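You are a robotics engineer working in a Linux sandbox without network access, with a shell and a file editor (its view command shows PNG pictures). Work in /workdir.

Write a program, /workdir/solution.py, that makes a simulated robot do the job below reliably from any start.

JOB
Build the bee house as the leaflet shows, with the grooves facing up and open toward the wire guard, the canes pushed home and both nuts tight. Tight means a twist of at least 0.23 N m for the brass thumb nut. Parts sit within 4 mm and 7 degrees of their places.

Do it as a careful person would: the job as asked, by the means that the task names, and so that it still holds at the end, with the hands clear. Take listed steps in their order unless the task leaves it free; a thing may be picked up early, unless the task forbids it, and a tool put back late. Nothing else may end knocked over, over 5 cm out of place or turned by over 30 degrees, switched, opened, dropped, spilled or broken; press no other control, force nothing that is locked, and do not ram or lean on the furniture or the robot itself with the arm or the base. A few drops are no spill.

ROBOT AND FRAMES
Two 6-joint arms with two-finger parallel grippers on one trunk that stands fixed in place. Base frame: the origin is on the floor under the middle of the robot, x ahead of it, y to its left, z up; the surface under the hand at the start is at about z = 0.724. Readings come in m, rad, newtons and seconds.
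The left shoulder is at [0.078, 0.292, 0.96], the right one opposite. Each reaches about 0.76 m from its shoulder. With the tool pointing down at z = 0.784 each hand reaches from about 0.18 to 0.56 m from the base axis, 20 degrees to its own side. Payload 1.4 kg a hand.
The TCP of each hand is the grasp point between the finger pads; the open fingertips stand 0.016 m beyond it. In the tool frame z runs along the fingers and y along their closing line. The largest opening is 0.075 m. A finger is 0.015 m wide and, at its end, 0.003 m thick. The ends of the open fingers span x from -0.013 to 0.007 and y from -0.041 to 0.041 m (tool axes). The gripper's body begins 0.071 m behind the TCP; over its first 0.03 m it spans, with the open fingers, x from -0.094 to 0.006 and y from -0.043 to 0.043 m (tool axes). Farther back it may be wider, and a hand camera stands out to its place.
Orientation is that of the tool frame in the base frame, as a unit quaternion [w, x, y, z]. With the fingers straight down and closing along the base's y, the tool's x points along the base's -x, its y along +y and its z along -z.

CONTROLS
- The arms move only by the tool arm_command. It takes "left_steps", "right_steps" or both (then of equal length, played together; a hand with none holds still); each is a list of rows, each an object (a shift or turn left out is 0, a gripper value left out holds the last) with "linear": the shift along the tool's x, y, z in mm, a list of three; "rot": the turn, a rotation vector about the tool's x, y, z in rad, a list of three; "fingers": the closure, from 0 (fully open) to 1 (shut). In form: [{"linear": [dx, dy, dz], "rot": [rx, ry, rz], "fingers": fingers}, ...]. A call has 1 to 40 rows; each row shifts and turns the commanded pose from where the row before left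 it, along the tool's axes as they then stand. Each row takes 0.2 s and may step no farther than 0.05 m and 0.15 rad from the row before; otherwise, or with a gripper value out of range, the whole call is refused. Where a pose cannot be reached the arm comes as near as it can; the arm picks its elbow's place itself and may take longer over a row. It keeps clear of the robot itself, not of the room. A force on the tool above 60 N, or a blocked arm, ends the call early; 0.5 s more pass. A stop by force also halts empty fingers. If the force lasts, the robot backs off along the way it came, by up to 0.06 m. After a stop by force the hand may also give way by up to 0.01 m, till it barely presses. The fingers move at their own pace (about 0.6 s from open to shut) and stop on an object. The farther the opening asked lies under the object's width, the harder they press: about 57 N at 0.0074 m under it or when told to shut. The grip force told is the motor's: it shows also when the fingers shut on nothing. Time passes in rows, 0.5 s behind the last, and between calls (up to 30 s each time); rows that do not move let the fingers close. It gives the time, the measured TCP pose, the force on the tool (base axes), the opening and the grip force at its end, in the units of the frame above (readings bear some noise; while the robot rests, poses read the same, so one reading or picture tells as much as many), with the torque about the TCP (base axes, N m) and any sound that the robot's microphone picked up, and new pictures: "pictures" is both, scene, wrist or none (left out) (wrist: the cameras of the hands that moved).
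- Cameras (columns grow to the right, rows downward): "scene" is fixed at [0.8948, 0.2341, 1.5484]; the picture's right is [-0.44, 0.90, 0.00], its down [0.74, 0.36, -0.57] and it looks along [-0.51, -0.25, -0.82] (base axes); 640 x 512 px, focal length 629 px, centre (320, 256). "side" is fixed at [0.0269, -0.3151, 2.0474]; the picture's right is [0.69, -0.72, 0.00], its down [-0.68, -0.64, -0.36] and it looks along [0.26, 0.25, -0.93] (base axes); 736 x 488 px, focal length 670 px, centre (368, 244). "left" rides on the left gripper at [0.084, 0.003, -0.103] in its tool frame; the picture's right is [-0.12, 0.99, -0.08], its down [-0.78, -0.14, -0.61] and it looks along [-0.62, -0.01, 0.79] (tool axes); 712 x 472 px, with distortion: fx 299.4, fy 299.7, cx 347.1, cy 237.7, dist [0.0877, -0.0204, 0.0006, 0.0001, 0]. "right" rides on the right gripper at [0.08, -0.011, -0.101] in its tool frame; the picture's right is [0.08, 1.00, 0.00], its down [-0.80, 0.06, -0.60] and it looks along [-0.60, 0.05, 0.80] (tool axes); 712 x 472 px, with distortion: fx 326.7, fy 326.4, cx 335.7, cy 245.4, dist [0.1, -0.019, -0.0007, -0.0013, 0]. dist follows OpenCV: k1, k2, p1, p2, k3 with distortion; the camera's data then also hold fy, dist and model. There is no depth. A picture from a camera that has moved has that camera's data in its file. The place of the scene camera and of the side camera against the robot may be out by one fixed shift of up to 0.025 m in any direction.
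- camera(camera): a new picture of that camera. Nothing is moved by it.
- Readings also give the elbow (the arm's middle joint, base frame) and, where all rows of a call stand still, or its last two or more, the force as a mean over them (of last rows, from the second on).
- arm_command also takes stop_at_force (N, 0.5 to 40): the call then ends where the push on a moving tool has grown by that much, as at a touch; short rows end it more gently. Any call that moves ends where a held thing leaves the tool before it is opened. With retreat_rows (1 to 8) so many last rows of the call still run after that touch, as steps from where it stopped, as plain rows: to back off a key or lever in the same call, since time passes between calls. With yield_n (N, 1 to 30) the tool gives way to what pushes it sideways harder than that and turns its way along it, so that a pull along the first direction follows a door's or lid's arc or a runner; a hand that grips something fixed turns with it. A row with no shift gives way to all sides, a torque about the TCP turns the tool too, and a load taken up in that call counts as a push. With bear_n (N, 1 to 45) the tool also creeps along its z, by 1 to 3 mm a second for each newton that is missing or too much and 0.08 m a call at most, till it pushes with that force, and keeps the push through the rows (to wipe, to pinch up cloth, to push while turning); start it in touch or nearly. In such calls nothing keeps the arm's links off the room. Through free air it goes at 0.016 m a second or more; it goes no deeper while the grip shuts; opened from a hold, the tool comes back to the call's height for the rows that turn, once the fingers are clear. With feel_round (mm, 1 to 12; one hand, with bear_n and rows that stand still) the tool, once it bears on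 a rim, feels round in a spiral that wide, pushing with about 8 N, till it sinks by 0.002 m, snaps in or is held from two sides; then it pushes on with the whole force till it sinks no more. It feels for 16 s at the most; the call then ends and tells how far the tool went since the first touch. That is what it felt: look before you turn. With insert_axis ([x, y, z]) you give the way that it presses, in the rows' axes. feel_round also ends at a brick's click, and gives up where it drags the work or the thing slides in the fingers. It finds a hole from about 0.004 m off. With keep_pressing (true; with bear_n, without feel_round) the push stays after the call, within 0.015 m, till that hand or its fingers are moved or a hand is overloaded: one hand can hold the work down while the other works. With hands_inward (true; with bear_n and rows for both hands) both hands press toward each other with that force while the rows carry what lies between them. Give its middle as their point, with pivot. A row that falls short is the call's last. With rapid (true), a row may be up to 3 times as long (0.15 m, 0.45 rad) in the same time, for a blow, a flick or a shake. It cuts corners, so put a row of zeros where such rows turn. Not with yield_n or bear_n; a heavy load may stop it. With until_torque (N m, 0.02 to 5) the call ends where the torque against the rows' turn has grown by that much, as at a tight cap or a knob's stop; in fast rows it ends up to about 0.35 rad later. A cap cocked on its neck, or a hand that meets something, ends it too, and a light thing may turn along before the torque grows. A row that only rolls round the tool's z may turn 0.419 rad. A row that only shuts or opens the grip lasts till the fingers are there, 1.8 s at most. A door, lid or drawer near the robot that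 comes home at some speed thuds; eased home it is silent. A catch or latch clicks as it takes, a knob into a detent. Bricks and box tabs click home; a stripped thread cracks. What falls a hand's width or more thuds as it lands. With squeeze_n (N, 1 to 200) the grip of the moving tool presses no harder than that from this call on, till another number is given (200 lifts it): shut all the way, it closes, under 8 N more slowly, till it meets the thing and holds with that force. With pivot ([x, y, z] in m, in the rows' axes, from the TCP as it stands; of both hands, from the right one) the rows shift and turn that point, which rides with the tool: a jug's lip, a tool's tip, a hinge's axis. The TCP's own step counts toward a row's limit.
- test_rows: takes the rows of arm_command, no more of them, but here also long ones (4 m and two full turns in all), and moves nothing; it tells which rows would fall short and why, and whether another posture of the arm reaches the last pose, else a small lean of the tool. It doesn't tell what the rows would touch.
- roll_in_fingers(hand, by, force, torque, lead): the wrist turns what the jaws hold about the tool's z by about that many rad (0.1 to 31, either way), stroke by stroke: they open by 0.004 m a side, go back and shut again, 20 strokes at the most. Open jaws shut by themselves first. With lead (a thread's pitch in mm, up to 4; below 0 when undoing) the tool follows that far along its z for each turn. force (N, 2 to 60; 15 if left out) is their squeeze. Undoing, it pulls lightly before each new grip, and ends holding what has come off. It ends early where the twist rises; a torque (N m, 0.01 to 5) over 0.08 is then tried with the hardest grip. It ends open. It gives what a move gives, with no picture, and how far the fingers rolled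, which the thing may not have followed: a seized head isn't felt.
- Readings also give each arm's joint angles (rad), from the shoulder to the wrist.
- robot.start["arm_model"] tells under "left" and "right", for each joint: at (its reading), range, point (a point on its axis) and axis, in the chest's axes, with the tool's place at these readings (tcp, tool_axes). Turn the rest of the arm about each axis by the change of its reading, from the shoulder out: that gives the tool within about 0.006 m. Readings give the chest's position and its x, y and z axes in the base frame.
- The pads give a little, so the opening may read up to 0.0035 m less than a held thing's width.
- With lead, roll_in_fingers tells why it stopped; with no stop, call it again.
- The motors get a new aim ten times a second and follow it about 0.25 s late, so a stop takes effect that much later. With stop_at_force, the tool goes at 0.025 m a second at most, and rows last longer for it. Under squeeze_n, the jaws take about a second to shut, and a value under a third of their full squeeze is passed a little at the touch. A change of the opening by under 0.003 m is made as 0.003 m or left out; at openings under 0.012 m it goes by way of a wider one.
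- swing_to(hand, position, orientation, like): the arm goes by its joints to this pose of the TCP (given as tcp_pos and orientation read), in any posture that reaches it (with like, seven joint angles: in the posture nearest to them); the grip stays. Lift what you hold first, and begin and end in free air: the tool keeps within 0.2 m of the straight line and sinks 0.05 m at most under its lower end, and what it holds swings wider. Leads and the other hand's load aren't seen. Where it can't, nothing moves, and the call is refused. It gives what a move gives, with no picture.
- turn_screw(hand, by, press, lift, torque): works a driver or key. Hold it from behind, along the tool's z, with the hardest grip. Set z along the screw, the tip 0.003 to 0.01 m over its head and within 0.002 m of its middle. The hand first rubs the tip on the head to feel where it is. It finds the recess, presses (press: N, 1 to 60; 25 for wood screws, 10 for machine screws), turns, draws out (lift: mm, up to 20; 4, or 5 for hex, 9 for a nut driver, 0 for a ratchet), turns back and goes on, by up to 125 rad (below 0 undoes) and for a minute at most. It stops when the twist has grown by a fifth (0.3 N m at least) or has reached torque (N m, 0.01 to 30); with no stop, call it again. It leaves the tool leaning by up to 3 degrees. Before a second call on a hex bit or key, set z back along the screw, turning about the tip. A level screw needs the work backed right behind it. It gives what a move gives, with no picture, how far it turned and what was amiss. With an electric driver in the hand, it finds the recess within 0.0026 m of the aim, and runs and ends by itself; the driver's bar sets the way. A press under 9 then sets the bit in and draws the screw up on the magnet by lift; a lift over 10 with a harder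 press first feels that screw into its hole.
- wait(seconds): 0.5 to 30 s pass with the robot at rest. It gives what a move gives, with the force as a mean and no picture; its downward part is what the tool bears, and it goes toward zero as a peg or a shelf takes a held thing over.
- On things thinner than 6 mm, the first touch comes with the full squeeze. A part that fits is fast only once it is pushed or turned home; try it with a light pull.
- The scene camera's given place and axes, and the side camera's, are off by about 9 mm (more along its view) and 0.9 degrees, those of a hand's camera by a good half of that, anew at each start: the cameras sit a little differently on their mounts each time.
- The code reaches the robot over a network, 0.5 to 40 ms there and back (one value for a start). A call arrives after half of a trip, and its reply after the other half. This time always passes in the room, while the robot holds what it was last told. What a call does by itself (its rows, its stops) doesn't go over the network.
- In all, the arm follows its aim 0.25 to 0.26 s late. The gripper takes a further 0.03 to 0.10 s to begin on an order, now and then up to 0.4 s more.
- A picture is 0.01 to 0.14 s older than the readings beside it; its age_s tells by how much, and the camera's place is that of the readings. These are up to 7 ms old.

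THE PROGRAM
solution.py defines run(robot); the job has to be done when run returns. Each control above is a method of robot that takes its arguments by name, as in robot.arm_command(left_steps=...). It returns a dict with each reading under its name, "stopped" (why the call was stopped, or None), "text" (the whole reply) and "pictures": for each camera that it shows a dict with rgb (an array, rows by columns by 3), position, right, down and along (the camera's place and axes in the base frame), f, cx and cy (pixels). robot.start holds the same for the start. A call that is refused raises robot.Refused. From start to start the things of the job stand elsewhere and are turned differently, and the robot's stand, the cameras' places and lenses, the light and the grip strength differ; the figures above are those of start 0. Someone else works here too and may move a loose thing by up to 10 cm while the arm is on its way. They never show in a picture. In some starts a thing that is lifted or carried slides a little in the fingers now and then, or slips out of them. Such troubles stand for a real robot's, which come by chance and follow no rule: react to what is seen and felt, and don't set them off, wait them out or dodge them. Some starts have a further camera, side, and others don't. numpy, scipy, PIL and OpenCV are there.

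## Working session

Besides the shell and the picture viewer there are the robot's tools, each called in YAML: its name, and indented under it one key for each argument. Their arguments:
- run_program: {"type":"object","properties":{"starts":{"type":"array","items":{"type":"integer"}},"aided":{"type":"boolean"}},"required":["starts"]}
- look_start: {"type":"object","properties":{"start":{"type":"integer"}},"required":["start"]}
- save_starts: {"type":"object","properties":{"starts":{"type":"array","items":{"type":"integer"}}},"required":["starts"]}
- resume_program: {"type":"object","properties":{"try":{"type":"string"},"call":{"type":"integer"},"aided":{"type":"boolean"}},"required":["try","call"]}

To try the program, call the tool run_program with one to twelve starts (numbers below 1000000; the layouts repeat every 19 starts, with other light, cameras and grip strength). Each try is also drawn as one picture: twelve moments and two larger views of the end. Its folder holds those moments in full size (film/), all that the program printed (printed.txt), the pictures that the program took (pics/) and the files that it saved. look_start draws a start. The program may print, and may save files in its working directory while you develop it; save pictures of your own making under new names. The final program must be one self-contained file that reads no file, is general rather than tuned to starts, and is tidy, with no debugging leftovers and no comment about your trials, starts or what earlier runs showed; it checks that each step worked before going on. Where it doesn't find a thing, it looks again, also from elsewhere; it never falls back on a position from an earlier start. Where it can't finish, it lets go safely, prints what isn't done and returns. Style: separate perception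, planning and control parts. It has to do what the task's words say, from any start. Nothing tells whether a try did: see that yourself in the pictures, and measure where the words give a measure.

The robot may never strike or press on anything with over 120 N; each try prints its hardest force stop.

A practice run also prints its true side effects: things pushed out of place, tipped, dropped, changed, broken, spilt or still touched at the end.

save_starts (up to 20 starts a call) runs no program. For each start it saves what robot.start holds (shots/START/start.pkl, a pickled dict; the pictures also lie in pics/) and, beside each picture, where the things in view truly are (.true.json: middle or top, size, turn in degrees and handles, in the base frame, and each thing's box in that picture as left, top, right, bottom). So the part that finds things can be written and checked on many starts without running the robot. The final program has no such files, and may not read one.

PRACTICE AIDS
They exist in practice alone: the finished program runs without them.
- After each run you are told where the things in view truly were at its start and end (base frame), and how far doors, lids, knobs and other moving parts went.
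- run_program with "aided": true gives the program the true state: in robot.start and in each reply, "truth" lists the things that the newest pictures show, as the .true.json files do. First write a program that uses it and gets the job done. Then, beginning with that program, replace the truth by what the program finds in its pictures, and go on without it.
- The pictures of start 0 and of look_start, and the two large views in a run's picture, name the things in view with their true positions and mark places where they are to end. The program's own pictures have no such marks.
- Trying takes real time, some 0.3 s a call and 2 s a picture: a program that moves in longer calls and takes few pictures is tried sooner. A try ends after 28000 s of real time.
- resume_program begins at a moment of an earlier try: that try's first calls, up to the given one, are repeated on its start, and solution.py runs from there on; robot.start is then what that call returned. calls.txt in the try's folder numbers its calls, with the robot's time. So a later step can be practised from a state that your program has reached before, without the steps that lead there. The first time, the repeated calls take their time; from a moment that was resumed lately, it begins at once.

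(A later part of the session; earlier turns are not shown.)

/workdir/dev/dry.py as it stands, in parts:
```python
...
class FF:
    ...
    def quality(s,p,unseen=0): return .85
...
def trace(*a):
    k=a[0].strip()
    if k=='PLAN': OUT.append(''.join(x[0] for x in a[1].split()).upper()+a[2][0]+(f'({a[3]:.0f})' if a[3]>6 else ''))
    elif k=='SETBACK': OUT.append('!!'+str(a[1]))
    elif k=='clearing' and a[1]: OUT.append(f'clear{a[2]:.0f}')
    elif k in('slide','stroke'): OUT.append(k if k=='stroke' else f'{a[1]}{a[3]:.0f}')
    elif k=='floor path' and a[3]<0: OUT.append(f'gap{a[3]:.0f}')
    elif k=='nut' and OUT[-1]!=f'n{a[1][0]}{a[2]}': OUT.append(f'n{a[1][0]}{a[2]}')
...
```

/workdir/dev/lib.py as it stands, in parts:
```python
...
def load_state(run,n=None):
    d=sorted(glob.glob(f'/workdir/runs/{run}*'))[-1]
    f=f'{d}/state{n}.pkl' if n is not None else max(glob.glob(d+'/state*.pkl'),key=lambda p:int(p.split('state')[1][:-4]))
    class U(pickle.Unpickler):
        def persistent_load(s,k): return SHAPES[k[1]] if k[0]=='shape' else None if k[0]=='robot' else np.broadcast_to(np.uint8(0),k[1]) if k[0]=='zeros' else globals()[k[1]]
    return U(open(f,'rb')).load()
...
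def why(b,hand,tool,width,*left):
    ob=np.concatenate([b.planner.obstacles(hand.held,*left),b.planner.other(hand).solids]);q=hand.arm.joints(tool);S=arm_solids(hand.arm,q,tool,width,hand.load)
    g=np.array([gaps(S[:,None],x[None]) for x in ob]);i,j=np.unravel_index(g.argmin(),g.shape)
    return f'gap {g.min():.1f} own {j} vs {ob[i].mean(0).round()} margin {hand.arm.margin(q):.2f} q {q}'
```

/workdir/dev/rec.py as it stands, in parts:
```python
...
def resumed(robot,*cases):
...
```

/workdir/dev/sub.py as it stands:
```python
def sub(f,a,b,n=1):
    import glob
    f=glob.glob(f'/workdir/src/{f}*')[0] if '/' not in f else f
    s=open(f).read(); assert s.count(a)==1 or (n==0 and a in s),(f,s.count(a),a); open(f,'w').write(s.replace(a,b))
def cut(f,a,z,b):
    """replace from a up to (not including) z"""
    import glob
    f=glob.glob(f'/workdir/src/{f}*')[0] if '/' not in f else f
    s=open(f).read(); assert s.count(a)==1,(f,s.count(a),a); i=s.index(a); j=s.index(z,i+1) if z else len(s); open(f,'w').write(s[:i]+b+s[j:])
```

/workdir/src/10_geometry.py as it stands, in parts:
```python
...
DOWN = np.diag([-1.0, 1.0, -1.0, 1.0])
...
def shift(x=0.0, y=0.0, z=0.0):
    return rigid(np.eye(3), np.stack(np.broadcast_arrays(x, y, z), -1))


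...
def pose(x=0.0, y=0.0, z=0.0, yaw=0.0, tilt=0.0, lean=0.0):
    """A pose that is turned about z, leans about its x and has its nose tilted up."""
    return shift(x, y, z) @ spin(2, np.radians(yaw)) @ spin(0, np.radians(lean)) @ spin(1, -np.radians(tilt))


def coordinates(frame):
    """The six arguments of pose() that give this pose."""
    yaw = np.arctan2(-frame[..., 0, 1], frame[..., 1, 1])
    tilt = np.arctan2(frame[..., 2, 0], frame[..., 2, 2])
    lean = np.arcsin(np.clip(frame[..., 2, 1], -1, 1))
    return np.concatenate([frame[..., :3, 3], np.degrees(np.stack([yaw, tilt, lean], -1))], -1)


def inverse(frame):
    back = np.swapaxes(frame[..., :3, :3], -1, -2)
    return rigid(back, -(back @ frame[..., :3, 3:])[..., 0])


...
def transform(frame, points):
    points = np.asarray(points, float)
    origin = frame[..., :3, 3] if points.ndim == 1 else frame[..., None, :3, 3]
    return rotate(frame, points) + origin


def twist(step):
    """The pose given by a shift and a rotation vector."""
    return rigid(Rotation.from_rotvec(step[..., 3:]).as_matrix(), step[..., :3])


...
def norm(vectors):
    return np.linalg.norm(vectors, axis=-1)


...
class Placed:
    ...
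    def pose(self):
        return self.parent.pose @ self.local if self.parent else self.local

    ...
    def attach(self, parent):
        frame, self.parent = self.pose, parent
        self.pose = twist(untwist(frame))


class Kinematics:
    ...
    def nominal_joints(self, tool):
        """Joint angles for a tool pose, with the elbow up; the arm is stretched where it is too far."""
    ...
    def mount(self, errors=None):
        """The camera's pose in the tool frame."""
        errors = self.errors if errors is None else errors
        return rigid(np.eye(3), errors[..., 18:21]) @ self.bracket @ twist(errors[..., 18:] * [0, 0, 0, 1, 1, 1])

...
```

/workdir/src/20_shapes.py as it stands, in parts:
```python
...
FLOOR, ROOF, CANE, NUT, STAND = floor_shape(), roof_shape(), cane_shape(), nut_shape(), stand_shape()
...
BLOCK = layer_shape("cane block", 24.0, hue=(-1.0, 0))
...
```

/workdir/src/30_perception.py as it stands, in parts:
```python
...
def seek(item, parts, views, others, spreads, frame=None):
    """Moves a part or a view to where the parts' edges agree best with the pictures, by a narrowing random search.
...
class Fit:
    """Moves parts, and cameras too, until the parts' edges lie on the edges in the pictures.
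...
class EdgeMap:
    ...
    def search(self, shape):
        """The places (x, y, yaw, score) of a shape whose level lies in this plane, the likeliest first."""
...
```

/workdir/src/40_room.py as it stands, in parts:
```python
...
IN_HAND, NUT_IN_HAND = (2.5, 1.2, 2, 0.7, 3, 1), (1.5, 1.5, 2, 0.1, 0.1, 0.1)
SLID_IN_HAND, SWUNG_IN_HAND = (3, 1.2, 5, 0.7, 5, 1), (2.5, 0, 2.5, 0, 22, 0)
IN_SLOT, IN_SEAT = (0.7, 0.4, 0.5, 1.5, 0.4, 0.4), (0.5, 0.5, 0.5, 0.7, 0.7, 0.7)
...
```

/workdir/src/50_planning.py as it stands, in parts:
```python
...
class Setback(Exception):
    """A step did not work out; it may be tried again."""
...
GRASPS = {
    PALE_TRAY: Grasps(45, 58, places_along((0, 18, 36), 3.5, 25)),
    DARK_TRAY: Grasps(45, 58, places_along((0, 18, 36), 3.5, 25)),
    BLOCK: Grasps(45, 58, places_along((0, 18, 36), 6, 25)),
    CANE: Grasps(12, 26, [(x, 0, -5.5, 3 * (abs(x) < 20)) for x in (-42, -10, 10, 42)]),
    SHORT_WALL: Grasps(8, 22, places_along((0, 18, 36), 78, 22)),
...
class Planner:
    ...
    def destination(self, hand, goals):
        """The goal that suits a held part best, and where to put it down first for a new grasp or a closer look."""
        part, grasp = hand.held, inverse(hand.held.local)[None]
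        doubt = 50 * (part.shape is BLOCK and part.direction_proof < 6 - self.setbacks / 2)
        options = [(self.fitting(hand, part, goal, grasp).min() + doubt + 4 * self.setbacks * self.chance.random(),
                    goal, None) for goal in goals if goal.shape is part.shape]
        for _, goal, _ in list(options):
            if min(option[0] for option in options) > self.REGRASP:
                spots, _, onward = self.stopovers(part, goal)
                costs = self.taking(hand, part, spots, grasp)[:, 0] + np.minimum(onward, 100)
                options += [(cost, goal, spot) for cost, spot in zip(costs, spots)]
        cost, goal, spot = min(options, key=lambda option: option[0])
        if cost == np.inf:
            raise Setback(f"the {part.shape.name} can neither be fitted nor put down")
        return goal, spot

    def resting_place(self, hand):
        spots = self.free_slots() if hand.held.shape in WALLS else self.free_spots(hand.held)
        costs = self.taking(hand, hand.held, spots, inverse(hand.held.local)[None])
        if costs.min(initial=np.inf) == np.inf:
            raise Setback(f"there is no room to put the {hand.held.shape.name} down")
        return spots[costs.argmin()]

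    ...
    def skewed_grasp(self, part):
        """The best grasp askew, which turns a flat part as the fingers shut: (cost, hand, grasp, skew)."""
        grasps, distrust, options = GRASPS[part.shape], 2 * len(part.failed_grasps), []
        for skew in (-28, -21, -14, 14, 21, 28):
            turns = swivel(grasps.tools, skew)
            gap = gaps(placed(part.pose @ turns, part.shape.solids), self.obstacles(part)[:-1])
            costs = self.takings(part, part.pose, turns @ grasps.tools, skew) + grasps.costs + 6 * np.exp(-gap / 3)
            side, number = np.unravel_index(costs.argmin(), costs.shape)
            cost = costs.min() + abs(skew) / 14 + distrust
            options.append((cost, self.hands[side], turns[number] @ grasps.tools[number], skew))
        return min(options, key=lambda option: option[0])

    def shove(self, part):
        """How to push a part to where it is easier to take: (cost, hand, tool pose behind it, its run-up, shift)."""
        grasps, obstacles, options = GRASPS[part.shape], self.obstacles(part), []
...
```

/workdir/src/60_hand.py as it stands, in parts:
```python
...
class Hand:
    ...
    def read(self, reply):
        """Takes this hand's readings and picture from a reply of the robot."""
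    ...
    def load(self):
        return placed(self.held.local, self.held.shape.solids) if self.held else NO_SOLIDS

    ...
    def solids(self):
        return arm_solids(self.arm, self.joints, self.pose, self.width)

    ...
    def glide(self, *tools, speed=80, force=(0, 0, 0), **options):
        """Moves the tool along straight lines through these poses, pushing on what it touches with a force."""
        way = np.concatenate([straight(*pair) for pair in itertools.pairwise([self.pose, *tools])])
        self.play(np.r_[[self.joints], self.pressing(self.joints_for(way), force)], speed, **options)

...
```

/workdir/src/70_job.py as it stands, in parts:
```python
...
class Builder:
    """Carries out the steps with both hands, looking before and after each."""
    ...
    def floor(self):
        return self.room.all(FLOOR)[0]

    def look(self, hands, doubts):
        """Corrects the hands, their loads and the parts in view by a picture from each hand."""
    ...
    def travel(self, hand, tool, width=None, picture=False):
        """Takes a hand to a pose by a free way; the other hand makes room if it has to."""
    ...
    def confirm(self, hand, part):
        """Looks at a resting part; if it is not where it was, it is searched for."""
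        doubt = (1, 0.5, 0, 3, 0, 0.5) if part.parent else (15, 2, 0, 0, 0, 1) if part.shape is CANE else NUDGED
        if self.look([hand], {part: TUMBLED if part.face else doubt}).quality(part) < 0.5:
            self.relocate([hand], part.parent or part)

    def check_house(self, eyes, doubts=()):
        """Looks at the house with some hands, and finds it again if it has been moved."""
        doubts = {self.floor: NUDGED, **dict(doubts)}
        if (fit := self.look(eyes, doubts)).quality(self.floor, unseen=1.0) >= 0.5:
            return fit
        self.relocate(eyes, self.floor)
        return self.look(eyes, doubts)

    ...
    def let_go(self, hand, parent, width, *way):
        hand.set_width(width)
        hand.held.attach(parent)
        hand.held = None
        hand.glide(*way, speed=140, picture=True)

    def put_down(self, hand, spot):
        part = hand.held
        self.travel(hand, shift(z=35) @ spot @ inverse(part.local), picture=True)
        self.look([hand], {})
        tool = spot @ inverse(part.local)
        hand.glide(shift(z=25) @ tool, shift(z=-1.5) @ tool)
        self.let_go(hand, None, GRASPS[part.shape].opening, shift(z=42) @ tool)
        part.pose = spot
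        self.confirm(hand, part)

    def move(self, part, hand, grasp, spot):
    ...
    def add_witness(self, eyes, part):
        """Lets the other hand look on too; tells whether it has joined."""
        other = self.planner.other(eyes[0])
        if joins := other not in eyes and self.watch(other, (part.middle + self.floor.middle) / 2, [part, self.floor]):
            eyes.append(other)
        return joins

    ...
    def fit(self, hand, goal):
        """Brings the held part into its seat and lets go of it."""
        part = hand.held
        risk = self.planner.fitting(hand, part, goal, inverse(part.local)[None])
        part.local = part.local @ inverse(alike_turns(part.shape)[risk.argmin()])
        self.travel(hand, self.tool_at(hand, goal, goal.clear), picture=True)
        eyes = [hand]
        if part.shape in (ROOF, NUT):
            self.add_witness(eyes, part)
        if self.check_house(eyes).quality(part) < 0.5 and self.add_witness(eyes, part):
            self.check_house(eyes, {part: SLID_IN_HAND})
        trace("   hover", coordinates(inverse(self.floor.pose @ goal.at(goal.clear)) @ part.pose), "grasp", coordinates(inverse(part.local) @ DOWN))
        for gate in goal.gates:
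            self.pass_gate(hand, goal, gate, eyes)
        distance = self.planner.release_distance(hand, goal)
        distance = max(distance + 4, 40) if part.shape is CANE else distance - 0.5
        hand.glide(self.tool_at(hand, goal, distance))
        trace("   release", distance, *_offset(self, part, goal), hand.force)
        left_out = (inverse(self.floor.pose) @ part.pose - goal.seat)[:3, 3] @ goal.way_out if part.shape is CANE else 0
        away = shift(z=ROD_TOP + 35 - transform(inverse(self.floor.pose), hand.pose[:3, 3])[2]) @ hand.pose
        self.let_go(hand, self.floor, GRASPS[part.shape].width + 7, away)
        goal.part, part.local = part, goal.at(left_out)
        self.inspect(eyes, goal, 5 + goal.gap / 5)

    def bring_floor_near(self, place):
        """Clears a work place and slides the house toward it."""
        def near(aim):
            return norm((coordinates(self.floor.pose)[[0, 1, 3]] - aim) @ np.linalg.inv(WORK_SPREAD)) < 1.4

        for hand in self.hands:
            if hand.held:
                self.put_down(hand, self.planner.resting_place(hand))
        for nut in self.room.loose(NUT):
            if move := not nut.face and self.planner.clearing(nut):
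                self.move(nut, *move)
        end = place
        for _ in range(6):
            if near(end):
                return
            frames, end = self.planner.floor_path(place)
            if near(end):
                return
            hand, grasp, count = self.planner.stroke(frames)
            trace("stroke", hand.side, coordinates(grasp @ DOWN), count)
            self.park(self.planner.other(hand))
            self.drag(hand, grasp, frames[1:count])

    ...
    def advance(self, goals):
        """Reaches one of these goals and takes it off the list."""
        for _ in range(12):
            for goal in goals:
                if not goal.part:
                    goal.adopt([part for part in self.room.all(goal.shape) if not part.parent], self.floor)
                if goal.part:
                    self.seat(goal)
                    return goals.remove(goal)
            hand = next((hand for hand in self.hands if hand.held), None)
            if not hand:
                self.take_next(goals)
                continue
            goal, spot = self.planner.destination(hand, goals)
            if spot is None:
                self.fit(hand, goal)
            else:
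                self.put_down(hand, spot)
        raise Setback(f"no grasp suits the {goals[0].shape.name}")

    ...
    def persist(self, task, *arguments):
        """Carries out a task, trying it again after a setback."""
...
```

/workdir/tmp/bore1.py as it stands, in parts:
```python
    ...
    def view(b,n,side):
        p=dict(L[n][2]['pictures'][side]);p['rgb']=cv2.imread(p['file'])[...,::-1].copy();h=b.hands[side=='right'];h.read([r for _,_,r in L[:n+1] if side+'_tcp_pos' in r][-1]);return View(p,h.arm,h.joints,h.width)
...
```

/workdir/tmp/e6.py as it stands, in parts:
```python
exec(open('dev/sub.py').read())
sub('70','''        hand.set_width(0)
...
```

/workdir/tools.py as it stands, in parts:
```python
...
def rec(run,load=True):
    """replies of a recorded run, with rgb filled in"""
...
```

View /workdir/tmp/a.png

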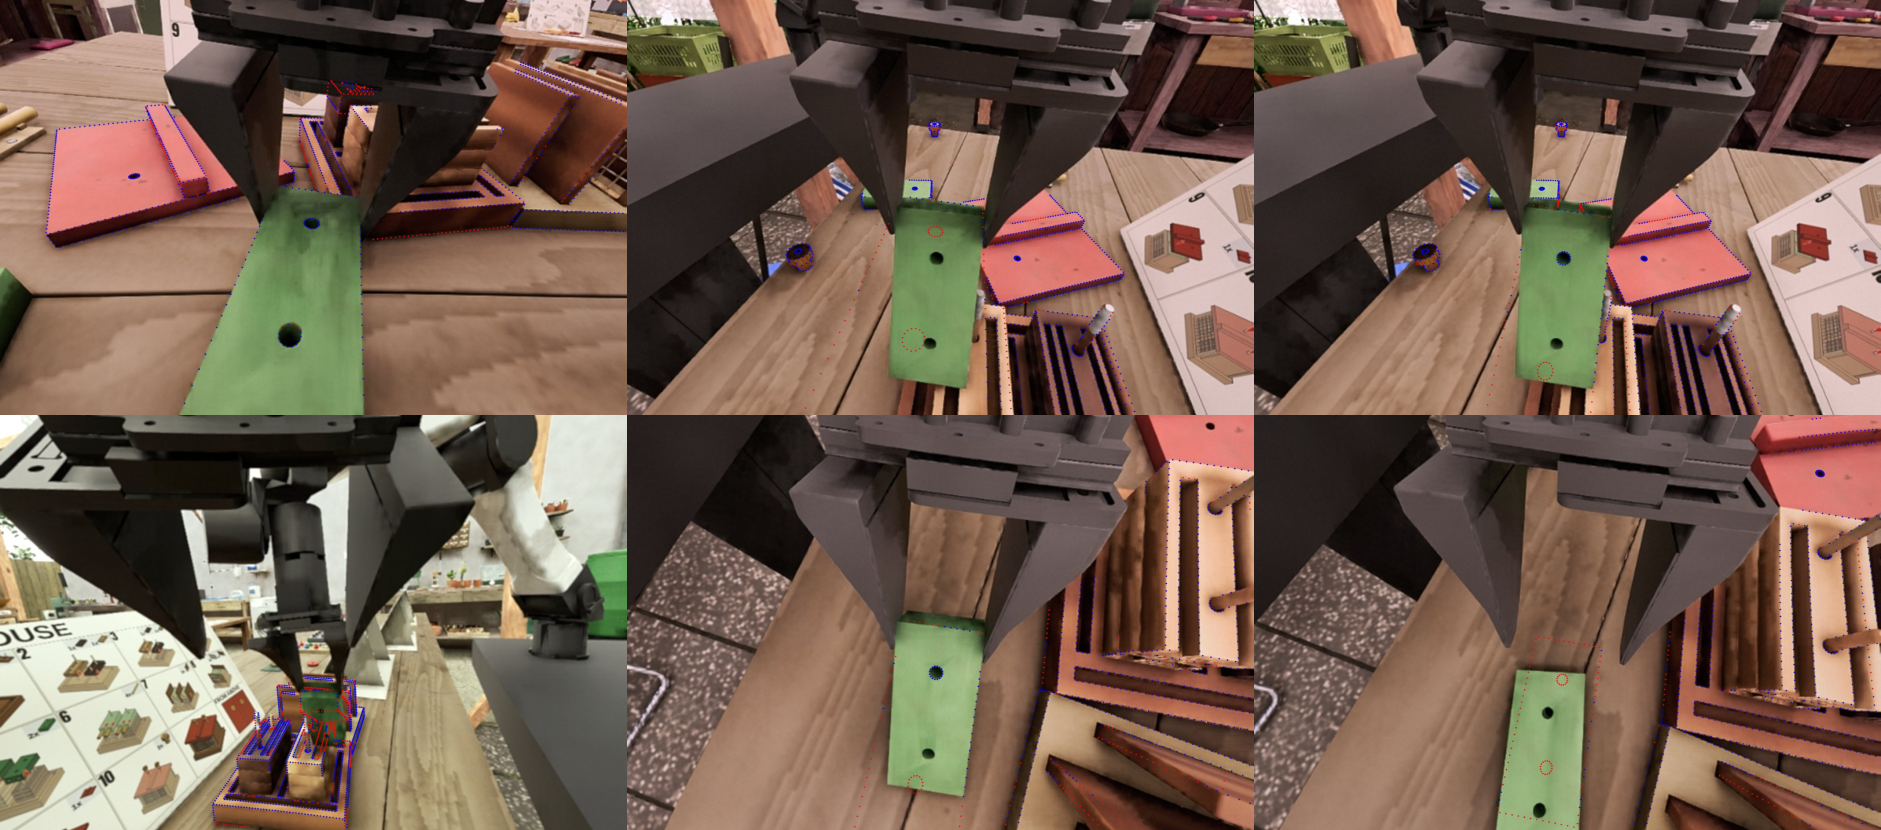

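```bash
cd /workdir; sed -n '/^def seek/,/^class Fit/p' src/30_perception.py; sed -n '/    def route/,/^    def [a-z_]*(/p' src/50_planning.py; cat > tmp/t.py <<'E'
import glob,re,numpy as np
n=0
for f in sorted(glob.glob('runs/0[6-7]*_start*/trace.txt')):
    T=open(f).read().split('\n');plan='';held=False
    for i,l in enumerate(T):
        if re.search('PLAN',l): plan=re.sub(r'\[.*?\] ','',l,1)
        m=re.search(r'hover .* grasp \[(.*)\]',l)
        if m and plan:
            g=np.array(m[1].split(),float);p=np.array(re.search(r'\[(.*)\]',plan)[1].split(),float);n+=1
            if abs(g[4]-p[2])>6: print(f[5:17],plan,'->',g[[0,2,4]])
        if 'turned otherwise' in l and ('block' not in l or ' l [' in T[i-1][14:] or ' r [' in T[i-1][16:]): print(f[5:17],plan,'|',T[i-1][:90])
print(n)
E
python3 tmp/t.py | cut -c1-190
```

```text
def seek(item, parts, views, others, spreads, frame=None):
    """Moves a part or a view to where the parts' edges agree best with the pictures, by a narrowing random search.

    The spreads of the search are taken in the given frame, else in that of the part or view.
    """
    chance, scale = np.random.default_rng(0), np.r_[spreads[:3], np.radians(spreads[3:])]
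    frame, samples = item.pose if frame is None else frame, []
    for view in views:
        edges = np.concatenate([visible_edges(part, view, face_planes(solids_of(others, part))) for part in parts])
        share = np.cumsum(edges["weight"] * edges["length"] / norm(edges["point"] - view.eye) ** 2)
        if len(edges) > 5:
            samples.append((view, edges[np.searchsorted(share, (np.arange(160) + 0.5) / 160 * share[-1])]))
    best = np.zeros((1, 6))
    for count, width in ((900, 1.0), (25, 0.25), (15, 0.1)):
        steps = np.r_[best, (best + width * chance.normal(size=(count, *best.shape)) * (scale > 0)).reshape(-1, 6)]
        moves = frame @ twist(steps * scale * (-1 if item in views else 1)) @ inverse(frame)
        score = -0.004 * dot(steps, steps)
        for view, edges in samples:
            start = view.project(edges["point"])
            u, v = unit(view.project(edges["point"] + 0.1 * edges["tangent"]) - start).T
            dark = np.sign(dot(view.project(edges["point"] + 0.1 * edges["dark"]) - start, np.c_[-v, u]))
            plain = 1 - 0.6 * np.abs(dark)
            pattern = np.c_[plain * (u * u - v * v), -2 * plain * u * v, -0.8 * dark * u, 0.8 * dark * v]
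            score += dot(sample(view.field, view.project(transform(moves, edges["point"]))), pattern).mean(1)
        best = steps[np.argsort(-score)[:16]]
    frame = inverse(item.pose) @ frame
    item.local = item.local @ twist(untwist(frame @ twist(best[0] * scale) @ inverse(frame)))


class Fit:
    def route(self, hand, tool, width):
        return Router(self, hand, max(width, hand.width)).way(hand.arm.tool(hand.joints), tool)

    def other(self, hand):
061_start133 0 PLAN cane left 4.53 [45.1 180.0 20.0] | 8     look l [0.30 1.1 -0.36] r [0.34 0.31 0.11] *cane:0.72/85 *flor:0.87/466 roof:0.64/28
063_start158 204 PLAN cane left 1.02 [-43.6 -0.00 10.0] -> [-46.7   9.2  21.6]
067_start167 70 PLAN pale tray right 18.29 [33.7 180.0 -15.0] -> [-0.69 18.    0.21]
067_start167 82 PLAN dark tray left inf [-31.5 -0.00 -30.0] -> [-0.58 19.5   9.9 ]
069_start173 184 PLAN cane left -48.88 [-42.0 -0.00 0.00] | 194     look l [0.11 0.65 -0.12] r [-0.37 0.27 0.77] *cane:0.55/83 *flor:0.69/396 roof:0.7
069_start173 184 PLAN cane left -48.88 [-42.0 -0.00 0.00] -> [-43.6  24.9 -16.2]
069_start179 323 PLAN long wall left -44.99 [25.8 180.0 40.0] | 332     look l [1.1 -0.53 -0.92] r [-0.68 -0.06 0.79] *loll:0.54/168 *flor:0.83/181 cack:0
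069_start179 323 PLAN long wall left -44.99 [25.8 180.0 40.0] | 336     look l [-0.00 -1.8 -0.88] r [-0.55 0.66 1.1] *loll:0.80/153 *flor:0.82/168 cack:0.
075_start186 88 PLAN dark tray left inf [-31.5 -0.00 -30.0] -> [-2.8 19.  10.1]
079_start205 88 PLAN dark tray left inf [-31.5 -0.00 -30.0] -> [-3.5 19.  10. ]
079_start211 208 PLAN cane left 2.00 [-45.1 -0.00 20.0] -> [-46.   10.2  10.3]
079_start214 105 PLAN cane block right 3.32 [34.4 -0.00 10.0] | 113     look r [-1.6 0.95 0.95] l [1.3 0.08 -0.04] *cack:0.42/167 *flor:0.76/441 daay:0.84
1163/workdir/tmp/t.py:6: DeprecationWarning: 'count' is passed as positional argument
  if re.search('PLAN',l): plan=re.sub(r'\[.*?\] ','',l,1)
```

```bash
cd /workdir && cat > tmp/swing.py <<'E'
exec(open("/workdir/dev/lib.py").read())
run='079_start214';L=tools.rec(run,False)
for label,spread,reps,both in (('now',SWUNG_IN_HAND,1,True),('wide',(3,0,3,0,35,0),1,True),('wide own',(3,0,3,0,35,0),1,False),('twice',SWUNG_IN_HAND,2,True),('wide twice',(3,0,3,0,35,0),2,True),('wider',(4,0,4,0,40,0),1,True),('wider own',(4,0,4,0,40,0),1,False)):
    b=load_state(run,113);l,h=b.hands
    for hand,n in((l,112),(h,113)):
        for k in('colours','field','clear'): hand.view.__dict__.pop(k,None)
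        hand.view.rgb=cv2.imread(L[n][2]['pictures'][hand.side]['file'])[...,::-1].copy()
    p=h.held;G=GRASPS[BLOCK].tools;C=np.array([coordinates(t@DOWN)[[0,3,4]] for t in G]);p.local=inverse(G[norm(C-[34.4,0,10]).argmin()])
    p.attach(h.view);views=[h.view,l.view][:1+both];pads=p.parent.pose@inverse(p.parent.arm.mount())@shift(z=9)
    for _ in range(reps): seek(p,[p],views,b.room.parts,spread,pads)
    seek(p,[p],views,b.room.parts,SLID_IN_HAND);f=Fit([p],views,b.room.parts,{p:SLID_IN_HAND});p.attach(h)
    print(label,round(f.quality(p),2),coordinates(inverse(p.local)@DOWN))
E
./py tmp/swing.py
```

```text
now 0.85 [ 48.47  -0.91  25.7   -2.87 -53.4    1.14]
wide 0.75 [ 48.38  -0.84  25.44  -2.85 -53.53   0.84]
wide own 0.84 [ 48.31  -0.73  25.36  -2.82 -53.45  -0.2 ]
twice 0.84 [ 48.47  -0.85  25.65  -2.85 -53.43   0.73]
wide twice 0.83 [ 48.46  -0.84  25.65  -2.86 -53.41   0.48]
wider 0.82 [ 48.45  -0.79  25.59  -2.84 -53.45   0.14]
wider own 0.84 [ 48.32  -0.73  25.39  -2.81 -53.45  -0.15]
```

```bash
cd /workdir && cp -r src bak/src_1215 && cat > tmp/e7.py <<'E'
exec(open('dev/sub.py').read())
sub('40','(2.5, 0, 2.5, 0, 22, 0)','(2.5, 0, 2.5, 0, 28, 0)')
sub('70','''        hand.glide(shift(z=25) @ tool, shift(z=-1.5) @ tool)
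        self.let_go(hand, None, GRASPS[part.shape].opening, shift(z=42) @ tool)
        part.pose = spot
        self.confirm(hand, part)
''','''        self.lower(hand, spot, shift(z=25) @ tool)

    def lay_down(self, hand):
        """Puts down a part that has swung far in the fingers, its low end first, so that it swings back."""
        part = hand.held
        pads = shift(*transform(inverse(part.local), 9 * Z))
        low_end = part.shape.solids.reshape(-1, 3)[part.solids[..., 2].argmin()]
        holds = part.local @ pads @ pose(tilt=np.linspace(0, -coordinates(part.pose)[4], 6)) @ inverse(pads)
        spot = self.planner.resting_place(hand, holds[-1])
        tool = spot @ inverse(holds[-1])
        way = shift(*transform(spot - tool @ holds, low_end).T) @ tool
        self.travel(hand, shift(z=25) @ way[0])
        part.local = holds[-1]
        self.lower(hand, spot, *way)

    def lower(self, hand, spot, *way):
        """Takes the held part along a way onto a spot, lets go and looks where it rests."""
        part, tool = hand.held, spot @ inverse(hand.held.local)
        hand.glide(*way, shift(z=-1.5) @ tool)
        self.let_go(hand, None, GRASPS[part.shape].opening, shift(z=42) @ tool)
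        part.pose = spot
        self.confirm(hand, part)
''')
sub('70','''        tool = spot @ inverse(part.local)
        self.lower(hand, spot, shift(z=25) @ tool)
''','''        self.lower(hand, spot, shift(z=25) @ spot @ inverse(part.local))
''')
sub('70','''        eyes = [hand]
        if part.shape in (ROOF, NUT):
            self.add_witness(eyes, part)
        if self.check_house(eyes).quality(part) < 0.5 and self.add_witness(eyes, part):
            self.check_house''','''        eyes, hold = [hand], part.local
        if part.shape in (ROOF, NUT):
            self.add_witness(eyes, part)
        if self.check_house(eyes).quality(part) < 0.5 and self.add_witness(eyes, part):
            part.local = hold
            self.check_house''')
sub('70','''            goal, spot = self.planner.destination(hand, goals)
            if spot is None:
''','''            cost, goal, spot = self.planner.destination(hand, goals)
            trace("   destination", cost, spot is None)
            if cost == np.inf:
                self.lay_down(hand)
            elif spot is None:
''')
sub('50','''        cost, goal, spot = min(options, key=lambda option: option[0])
        if cost == np.inf:
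            raise Setback(f"the {part.shape.name} can neither be fitted nor put down")
        return goal, spot

    def resting_place(self, hand):
''','''        return min(options, key=lambda option: option[0])

    def resting_place(self, hand, hold):
''')
sub('50','''spots, inverse(hand.held.local)[None])
        if costs.min(initial''','''spots, inverse(hold)[None])
        if costs.min(initial''')
sub('50','''"""The goal that suits a held part best, and where to put it down first for a new grasp or a closer look."""''','''"""Where a held part goes best: (cost, goal, spot to put it down first for a new grasp or a closer look)."""''')
s=open('src/70_job.py').read();assert s.count('resting_place(hand))')==2;open('src/70_job.py','w').write(s.replace('resting_place(hand))','resting_place(hand, hand.held.local))'))
E
python3 tmp/e7.py; grep -c "neither be fitted" runs/0[5-7]*/trace.txt | grep -v ":0"; cat dev/e19.py; ls runs/079_start214/state1[01]*.pkl; sed -n '/    def taking(/,/    def takings/p' src/50_planning.py; sed -n '/    def free_spots(/,/    def stopovers/p' src/50_planning.py
```

```text
def main(robot):
    b=resumed(robot,('075_start186',155),('069_start180',78),('069_start178',93),('069_start174',201),('067_start169',272),('067_start166',358))
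    goals=next(filter(None,b.steps));Builder.PATIENCE=4
    try:
        b.persist(b.advance,goals);print('done')
    except Exception as e: print('Stopped',e);trace("Traceback", _tb.format_exc(-3))
runs/079_start214/state105.pkl
runs/079_start214/state113.pkl
runs/079_start214/state114.pkl
    def taking(self, hand, part, frames, tools, skew=0):
        """The risk of each grasp for the part lying at each of these poses."""
        grips = frames[..., None, :, :] @ tools
        opening, obstacles = opening_for(part, skew), self.obstacles(part)
        result = risks(hand.arm, grips, opening, obstacles)
        free = np.isfinite(result)
        result[free] = np.maximum(result[free], risks(hand.arm, shift(z=40) @ grips[free], opening, obstacles))
        return result + 8 * sum(norm(transform(tools - failed, (-20, 0, -30))) < 15 for failed in part.failed_grasps)

    def takings(self, part, frames, tools, skew=0):
    def free_spots(self, part, faces=(0,), count=90):
        """Some poses at which a part can rest on the table, well apart from the others."""
        x, y, yaw = self.chance.uniform((200, -420, 0), (560, 420, 360), (4000, 3)).T
        rests = np.array(part.shape.rests)[np.resize(faces, len(x))]
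        frames = pose(x, y, self.room.table - part.shape.bounds[0, 2], yaw) @ rests
        solids = placed(frames, part.shape.solids[:1])
        free = (self.inland(solids).min((1, 2)) > -12) & (self.inland(frames[:, :3, 3]) > 20)
        free &= part.shape not in WALLS
        free[free] = gaps(solids[free], self.obstacles(part)[:-1]) > 11
        order = np.argsort(np.abs(y[free]) * self.chance.random(free.sum()) ** 2)
        return frames[free][order[:count]]

    def free_slots(self):
        rack, = self.room.all(WALL_RACK)
        taken = np.array([wall.local[1, 3] for wall in self.room.parts if wall.parent is rack])
        return np.array([rack.pose @ pose(0, y, RACK_BOTTOM, yaw) for y in RACK_SLOTS for yaw in (0, 180)
                         if (np.abs(taken - y) > 10).all()])

    def stopovers(self, part, goal):
```

```bash
cd /workdir && grep -n "def lay_down" src/70_job.py && cat > dev/e20.py <<'E'
def main(robot):
    b=resumed(robot,('079_start214',113));h=b.hands[1]
    G=GRASPS[BLOCK].tools;C=np.array([coordinates(t@DOWN)[[0,3,4]] for t in G]);h.held.local=inverse(G[norm(C-[34.4,0,10]).argmin()])
    goals=next(filter(None,b.steps));Builder.PATIENCE=4
    try:
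        b.persist(b.advance,goals);print('done')
    except Exception as e: print('Stopped',e);trace("Traceback", _tb.format_exc(-3))
E
./mk e20
```

```text
197:    def lay_down(self, hand):
2593 solution.py
```

resume_program:
  try: "079_start214"
  call: 113

```text
start 214: the program ran to its end; ended at 355 s after 16 calls; force stops 0; side effects: none; picture: runs/080_start214/film.png
truly, at the start (base frame, m): bee house floor middle [0.431, -0.012, 0.778], turned 13.0 degrees; pale nest tray middle [0.282, -0.048, 0.723], turned 114.0 degrees; pale nest tray middle [0.241, -0.338, 0.723], turned 0.0 degrees; pale nest tray middle [0.225, 0.132, 0.723], turned -87.0 degrees; dark nest tray middle [0.229, 0.346, 0.723], turned -41.0 degrees; dark nest tray middle [0.261, -0.166, 0.723], turned 89.0 degrees; dark nest tray middle [0.384, -0.275, 0.723], turned -83.0 degrees; cane block middle [0.265, 0.062, 0.727], turned -95.0 degrees; cane block middle [0.228, 0.206, 0.727], turned -71.0 degrees; bamboo cane middle [0.414, 0.436, 0.727], turned -86.0 degrees; bamboo cane middle [0.416, 0.406, 0.727], turned -86.0 degrees; bamboo cane middle [0.425, 0.372, 0.727], turned -86.0 degrees; bamboo cane middle [0.421, 0.34, 0.727], turned -86.0 degrees; short wall middle [0.449, -0.112, 0.766], turned 4.0 degrees; long wall middle [0.451, -0.14, 0.766], turned 4.0 degrees; short wall middle [0.453, -0.168, 0.766], turned 4.0 degrees
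truly, at the end (base frame, m): bee house floor middle [0.432, -0.019, 0.778], turned 10.0 degrees; pale nest tray middle [0.397, -0.021, 0.765], turned 10.0 degrees; pale nest tray middle [0.397, -0.022, 0.749], turned 10.0 degrees; pale nest tray middle [0.397, -0.021, 0.781], turned 11.0 degrees; dark nest tray middle [0.465, -0.01, 0.781], turned 10.0 degrees; dark nest tray middle [0.465, -0.01, 0.749], turned 10.0 degrees; dark nest tray middle [0.464, -0.01, 0.765], turned 10.0 degrees; cane block middle [0.319, 0.088, 0.727], turned -15.0 degrees; cane block middle [0.228, 0.206, 0.727], turned -71.0 degrees; bamboo cane middle [0.414, 0.436, 0.727], turned -86.0 degrees; bamboo cane middle [0.416, 0.406, 0.727], turned -86.0 degrees; bamboo cane middle [0.425, 0.372, 0.727], turned -86.0 degrees; bamboo cane middle [0.421, 0.34, 0.727], turned -86.0 degrees; short wall middle [0.449, -0.112, 0.766], turned 4.0 degrees; long wall middle [0.451, -0.14, 0.766], turned 4.0 degrees; short wall middle [0.453, -0.168, 0.766], turned 4.0 degrees
done
real 69 in calls 61 calls 17
```

```bash
cd /workdir && ./tr 080_start214 | grep -v "worth" | cut -c1-200; ls runs/080_start214/o*.jpg | xargs -n1 basename | tr '\n' ' '
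```

```text
0 resumed 079_start214 113
0    destination 0.53 True
1     trim r [-20.3 -5.4 8.6] [-4.1 0.10 1.2]
1     look r [-2.5 0.25 1.3] *cack:0.21/117 *flor:0.83/57 daay:0.90/158 roof:0.88/216 paay:0.53/39
3     look r [-2.7 0.35 1.2] l [1.8 -0.24 0.30] *cack:0.83/224 *flor:0.78/426 daay:0.82/342 roof:0.87/222 paay:0.72/158
3 SETBACK the cane block is turned otherwise than planned
3    destination inf True
4     trim r [122.1 99.8 31.6] [6.2 -32.7 -10.9]
5 SETBACK the right hand was held up
5    destination 5.48 True
6     trim r [-1.8 -0.12 0.87] [0.18 0.21 -0.10]
6     look r [0.97 0.34 0.13] *cack:0.08/116 *flor:0.81/52 daay:0.84/136 roof:0.78/181 cack:0.55/46
8     look r [0.74 0.16 0.11] l [1.2 0.66 0.28] *cack:0.22/151 *flor:0.59/409 daay:0.48/304 roof:0.78/143 cack:0.59/43
8    hover [-2.2 -1.7 15.4 3.2 -4.1 0.07] grasp [46.1 0.19 18.0 -0.73 13.5 2.7]
9     trim r [-3.0 -1.2 -2.4] [-0.12 0.32 0.19]
10    fed 0 0.38 [-1.5 1.3 0.00] [-0.90 -0.70 -1.2]
12    fed 0 1.44 [-0.13 0.90 0.00] [-0.10 -0.60 0.00]
13    release -0.50 -0.32 [-0.31 0.43 0.00] [-0.40 0.60 0.20]
16     look r [-0.81 1.1 0.16] l [1.4 -0.06 0.26] *flor:0.80/517 *cack:0.78/93 roof:0.86/298 daay:0.81/317 cack:0.80/70
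16    placed 0.78 [0.25 -0.34 -23.7 0.63 -0.34 -0.53]
o0001_r.jpg o0003_l.jpg o0003_r.jpg o0006_r.jpg o0008_l.jpg o0008_r.jpg o0016_l.jpg o0016_r.jpg 
```

```bash
cd /workdir && cat > tmp/t.py <<'E'
exec(open("/workdir/dev/lib.py").read())
import re
L=tools.rec('080_start214',False)
for n in (1,4,5,6,9): 
    r=L[n][2];print(n,len(L[n][1].get('right_steps',[])),r['clock'],r['right_tcp_pos'],r['right_width'],r['right_force'],[l for l in r['text'].split('\n') if not re.match(r'(left_|right_|clock|chest|right joints)',l)])
b=load_state('080_start214',3);h=b.hands[1];aim=h.aim
for i,row in enumerate(L[4][1]['right_steps']):
    aim=aim@twist(np.r_[row.get('linear',[0,0,0]),row.get('rot',[0,0,0])].astype(float));q=h.arm.nominal_joints(aim);T=h.arm.tool(q)
    if i%2==0: print(i+1,coordinates(T@DOWN).round(),why(b,h,T,h.width)[:44])
print(coordinates(b.floor.pose),coordinates(inverse(b.floor.pose)@h.held.pose))
E
./py tmp/t.py | cut -c1-330; ./ov 080_start214 0.44 o0003_r o0003_l o0006_r o0008_l o0016_r o0016_l
```

```text
1 3 326.3 [0.3713, 0.0076, 0.8877] 0.0449 [-8.4, -0.8, 7.5] []
4 16 335.1 [0.3687, -0.0621, 0.8711] 0.0445 [-2.3, 3.0, 18.1] []
5 31 338.8 [0.1928, -0.2232, 0.809] 0.0442 [0.3, 0.6, -0.5] ["right hand out of reach, approached as far as the arm can: row 16 (row 16: the arm would meet the robot's body; short by 0.009 m and 0.035 rad)"]
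6 19 343.4 [0.3897, 0.0177, 0.8869] 0.0442 [0.0, 0.3, 0.2] []
9 6 346.1 [0.3873, 0.0178, 0.8587] 0.0442 [1.0, 1.9, -0.8] []
1 [372.   8. 894. 103.  10.   4.] gap -0.9 own 12 vs [394.  10. 828.] margin 0
3 [362. -26. 894. 103.  10.   4.] gap 2.8 own 12 vs [401. -14. 783.] margin 0.
5 [345. -84. 893. 103.  10.   4.] gap 16.0 own 0 vs [435.  -9. 730.] margin 0.
7 [ 324. -116.  884.   93.    9.    3.] gap 16.0 own 0 vs [435.  -9. 730.] margin 0.
9 [ 300. -133.  871.   80.    9.    3.] gap 16.0 own 0 vs [435.  -9. 730.] margin 0.
11 [ 277. -147.  858.   68.    9.    2.] gap 16.0 own 0 vs [435.  -9. 730.] margin 0.
13 [ 260. -156.  847.   60.   10.    2.] gap 16.0 own 0 vs [435.  -9. 730.] margin 0.
15 [ 254. -160.  843.   56.   10.    2.] gap 16.0 own 0 vs [435.  -9. 730.] margin 0.
[433.69  -5.95 717.3  103.57  -0.02   0.02] [ 35.58  60.43 119.05   0.65  63.     1.77]
```

View /workdir/tmp/a.png

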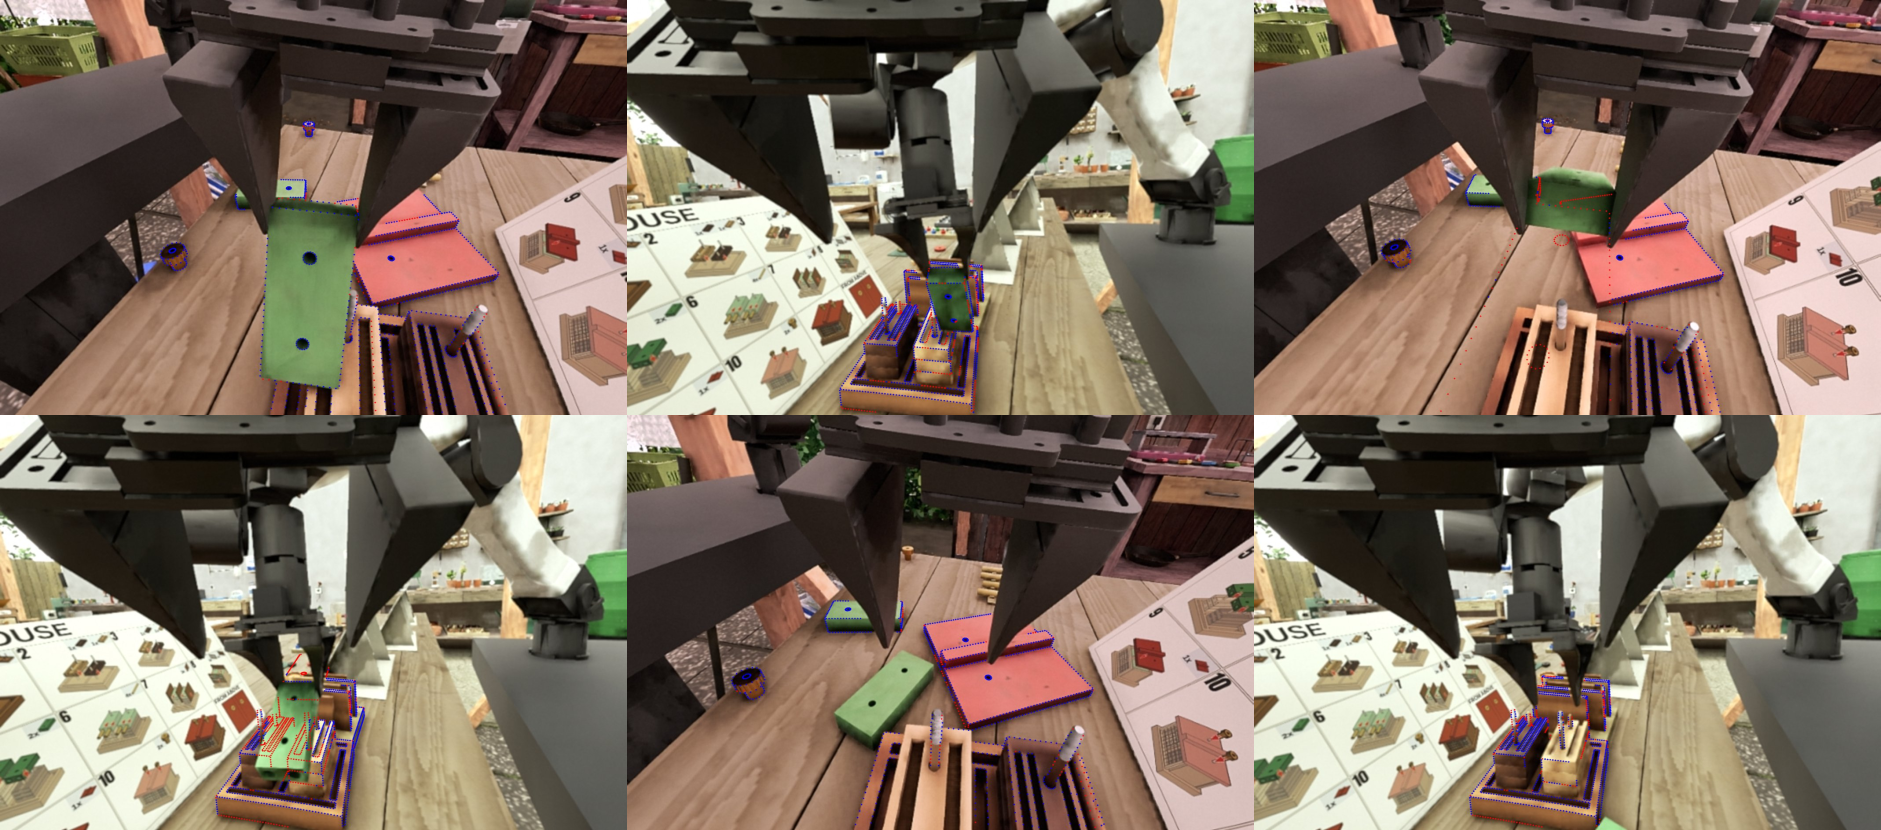

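```bash
cd /workdir && cat > tmp/t.py <<'E'
import glob,re,numpy as np,pickle,collections
R=[];Q=collections.defaultdict(list);G=collections.defaultdict(list)
for f in sorted(glob.glob('runs/07[5-9]_start*/trace.txt'))+sorted(glob.glob('runs/06[7-9]_start*/trace.txt')):
    T=open(f).read().split('\n');L=pickle.load(open(f.replace('trace.txt','rec.pkl'),'rb'));name=''
    for i,l in enumerate(T):
        m=re.search(r'PLAN (.*?) (left|right)',l)
        if m: name=m[1]
        m=re.match(r'(\d+) +trim (\w) \[(.*?)\]',l)
        if m:
            s={'l':'left','r':'right'}[m[2]];r=L[int(m[1])][2]
            if s+'_force' in r: R.append((np.linalg.norm(np.array(m[3].split(),float)),np.linalg.norm(r[s+'_force']),f[5:17],m[1]))
        if 'hover [' in l:
            k=name[:2]+name[-2:];m=re.search(r'\*'+k+r':([\d.]+)/(\d+)',T[i-1])
            if m: Q[name].append((float(m[1]),int(m[2])))
        m=re.search(r'placed \S+ \[(.*)\]',l)
        if m and 'SETBACK' not in ' '.join(T[i+1:i+30]): G[name].append(np.array(m[1].split(),float)[0 if name=='cane' else 2]*(-1 if name=='cane' else 1))
a=np.array([r[:2] for r in R]);print(len(a),'force pct',np.percentile(a[a[:,0]<8,1],[50,90,99,99.9,100]).round(1),'miss pct',np.percentile(a[:,0],[50,90,99,99.9]).round(1))
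for r in sorted(R,reverse=True)[:22]: print(f'{r[0]:.0f}mm {r[1]:.1f}N',*r[2:],end=' | ')
print()
for k in Q: print(k,len(Q[k]),sorted(Q[k])[:5],np.sort(G[k])[:4])
E
python3 tmp/t.py; grep -n "def gap" -A4 src/50_planning.py;  grep -n "def quality" -A5 src/30_perception.py
```

```text
6674 force pct [1.1 2.3 4.9 6.8 7.6] miss pct [1.6 2.8 4.6 7.8]
25mm 5.2N 079_start214 111 | 15mm 1.5N 075_start186 264 | 15mm 1.8N 079_start214 116 | 14mm 5.3N 075_start186 250 | 8mm 4.9N 075_start182 371 | 8mm 1.5N 067_start172 325 | 8mm 1.5N 067_start169 129 | 8mm 1.5N 067_start168 539 | 8mm 0.5N 079_start214 121 | 7mm 2.4N 069_start175 249 | 7mm 4.9N 079_start212 331 | 7mm 1.9N 069_start175 250 | 7mm 2.7N 069_start173 189 | 7mm 5.4N 079_start213 152 | 6mm 3.8N 079_start209 343 | 6mm 4.9N 069_start177 95 | 6mm 0.9N 079_start211 54 | 6mm 2.6N 079_start210 289 | 6mm 2.1N 077_start191 309 | 6mm 0.7N 077_start191 182 | 6mm 2.6N 075_start186 175 | 6mm 0.7N 078_start197 336 | 
dark tray 150 [(0.52, 306), (0.52, 314), (0.54, 324), (0.56, 294), (0.57, 281)] [-1.9 -1.7 -1.4 -1.3]
pale tray 154 [(0.63, 205), (0.64, 181), (0.64, 199), (0.66, 231), (0.69, 196)] [-0.96 -0.61 -0.53 -0.48]
cane block 94 [(0.24, 183), (0.73, 65), (0.74, 56), (0.74, 62), (0.77, 91)] [-19.    -0.28  -0.28  -0.23]
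cane 193 [(0.46, 40), (0.5, 58), (0.52, 34), (0.53, 37), (0.54, 42)] [-1.9 -1.9 -1.8 -1.8]
short wall 125 [(0.63, 82), (0.64, 81), (0.65, 60), (0.65, 65), (0.66, 75)] [-0.74 -0.5  -0.47 -0.36]
wire guard 40 [(0.53, 115), (0.58, 97), (0.61, 109), (0.64, 99), (0.64, 123)] [0.02 0.06 0.06 0.07]
long wall 41 [(0.63, 87), (0.63, 95), (0.63, 97), (0.63, 105), (0.64, 128)] [-0.07  0.02  0.08  0.1 ]
roof 42 [(0.77, 546), (0.78, 476), (0.78, 509), (0.78, 581), (0.79, 414)] [-0.62 -0.51 -0.26 -0.18]
nut 79 [(0.63, 82), (0.63, 87), (0.64, 78), (0.66, 80), (0.66, 83)] [-0.73 -0.67 -0.62 -0.61]
40:    def gap(self):
41-        """How far the worse end of the part is out of its seat."""
42-        return (transform(self.part.local - self.seat, self.shape.bounds * X) @ self.way_out).max()
43-
44-    def adopt(self, parts, floor):
--
173:def gaps(moving, fixed, most=16.0):
174-    """For each set of moving solids its least distance from the fixed ones, by separating axes."""
175-    result = np.full(len(moving), most)
176-    fixed_low, fixed_high = fixed.min(1) - most, fixed.max(1) + most
177-    normals, sides = face_planes(fixed)[..., :3], fixed[:, [1, 2, 4]] - fixed[:, :1]
238:    def quality(self, part, unseen=0.0):
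239-        """The share of the visible edges of a part, and of what it carries, that the pictures confirm."""
240-        family = [other for other in self.parts if part in (other, other.parent)]
241-        return (sum(map(self.found.get, family)) + 5 * unseen) / (sum(map(self.seen.get, family)) + 5)
242-
243-
```

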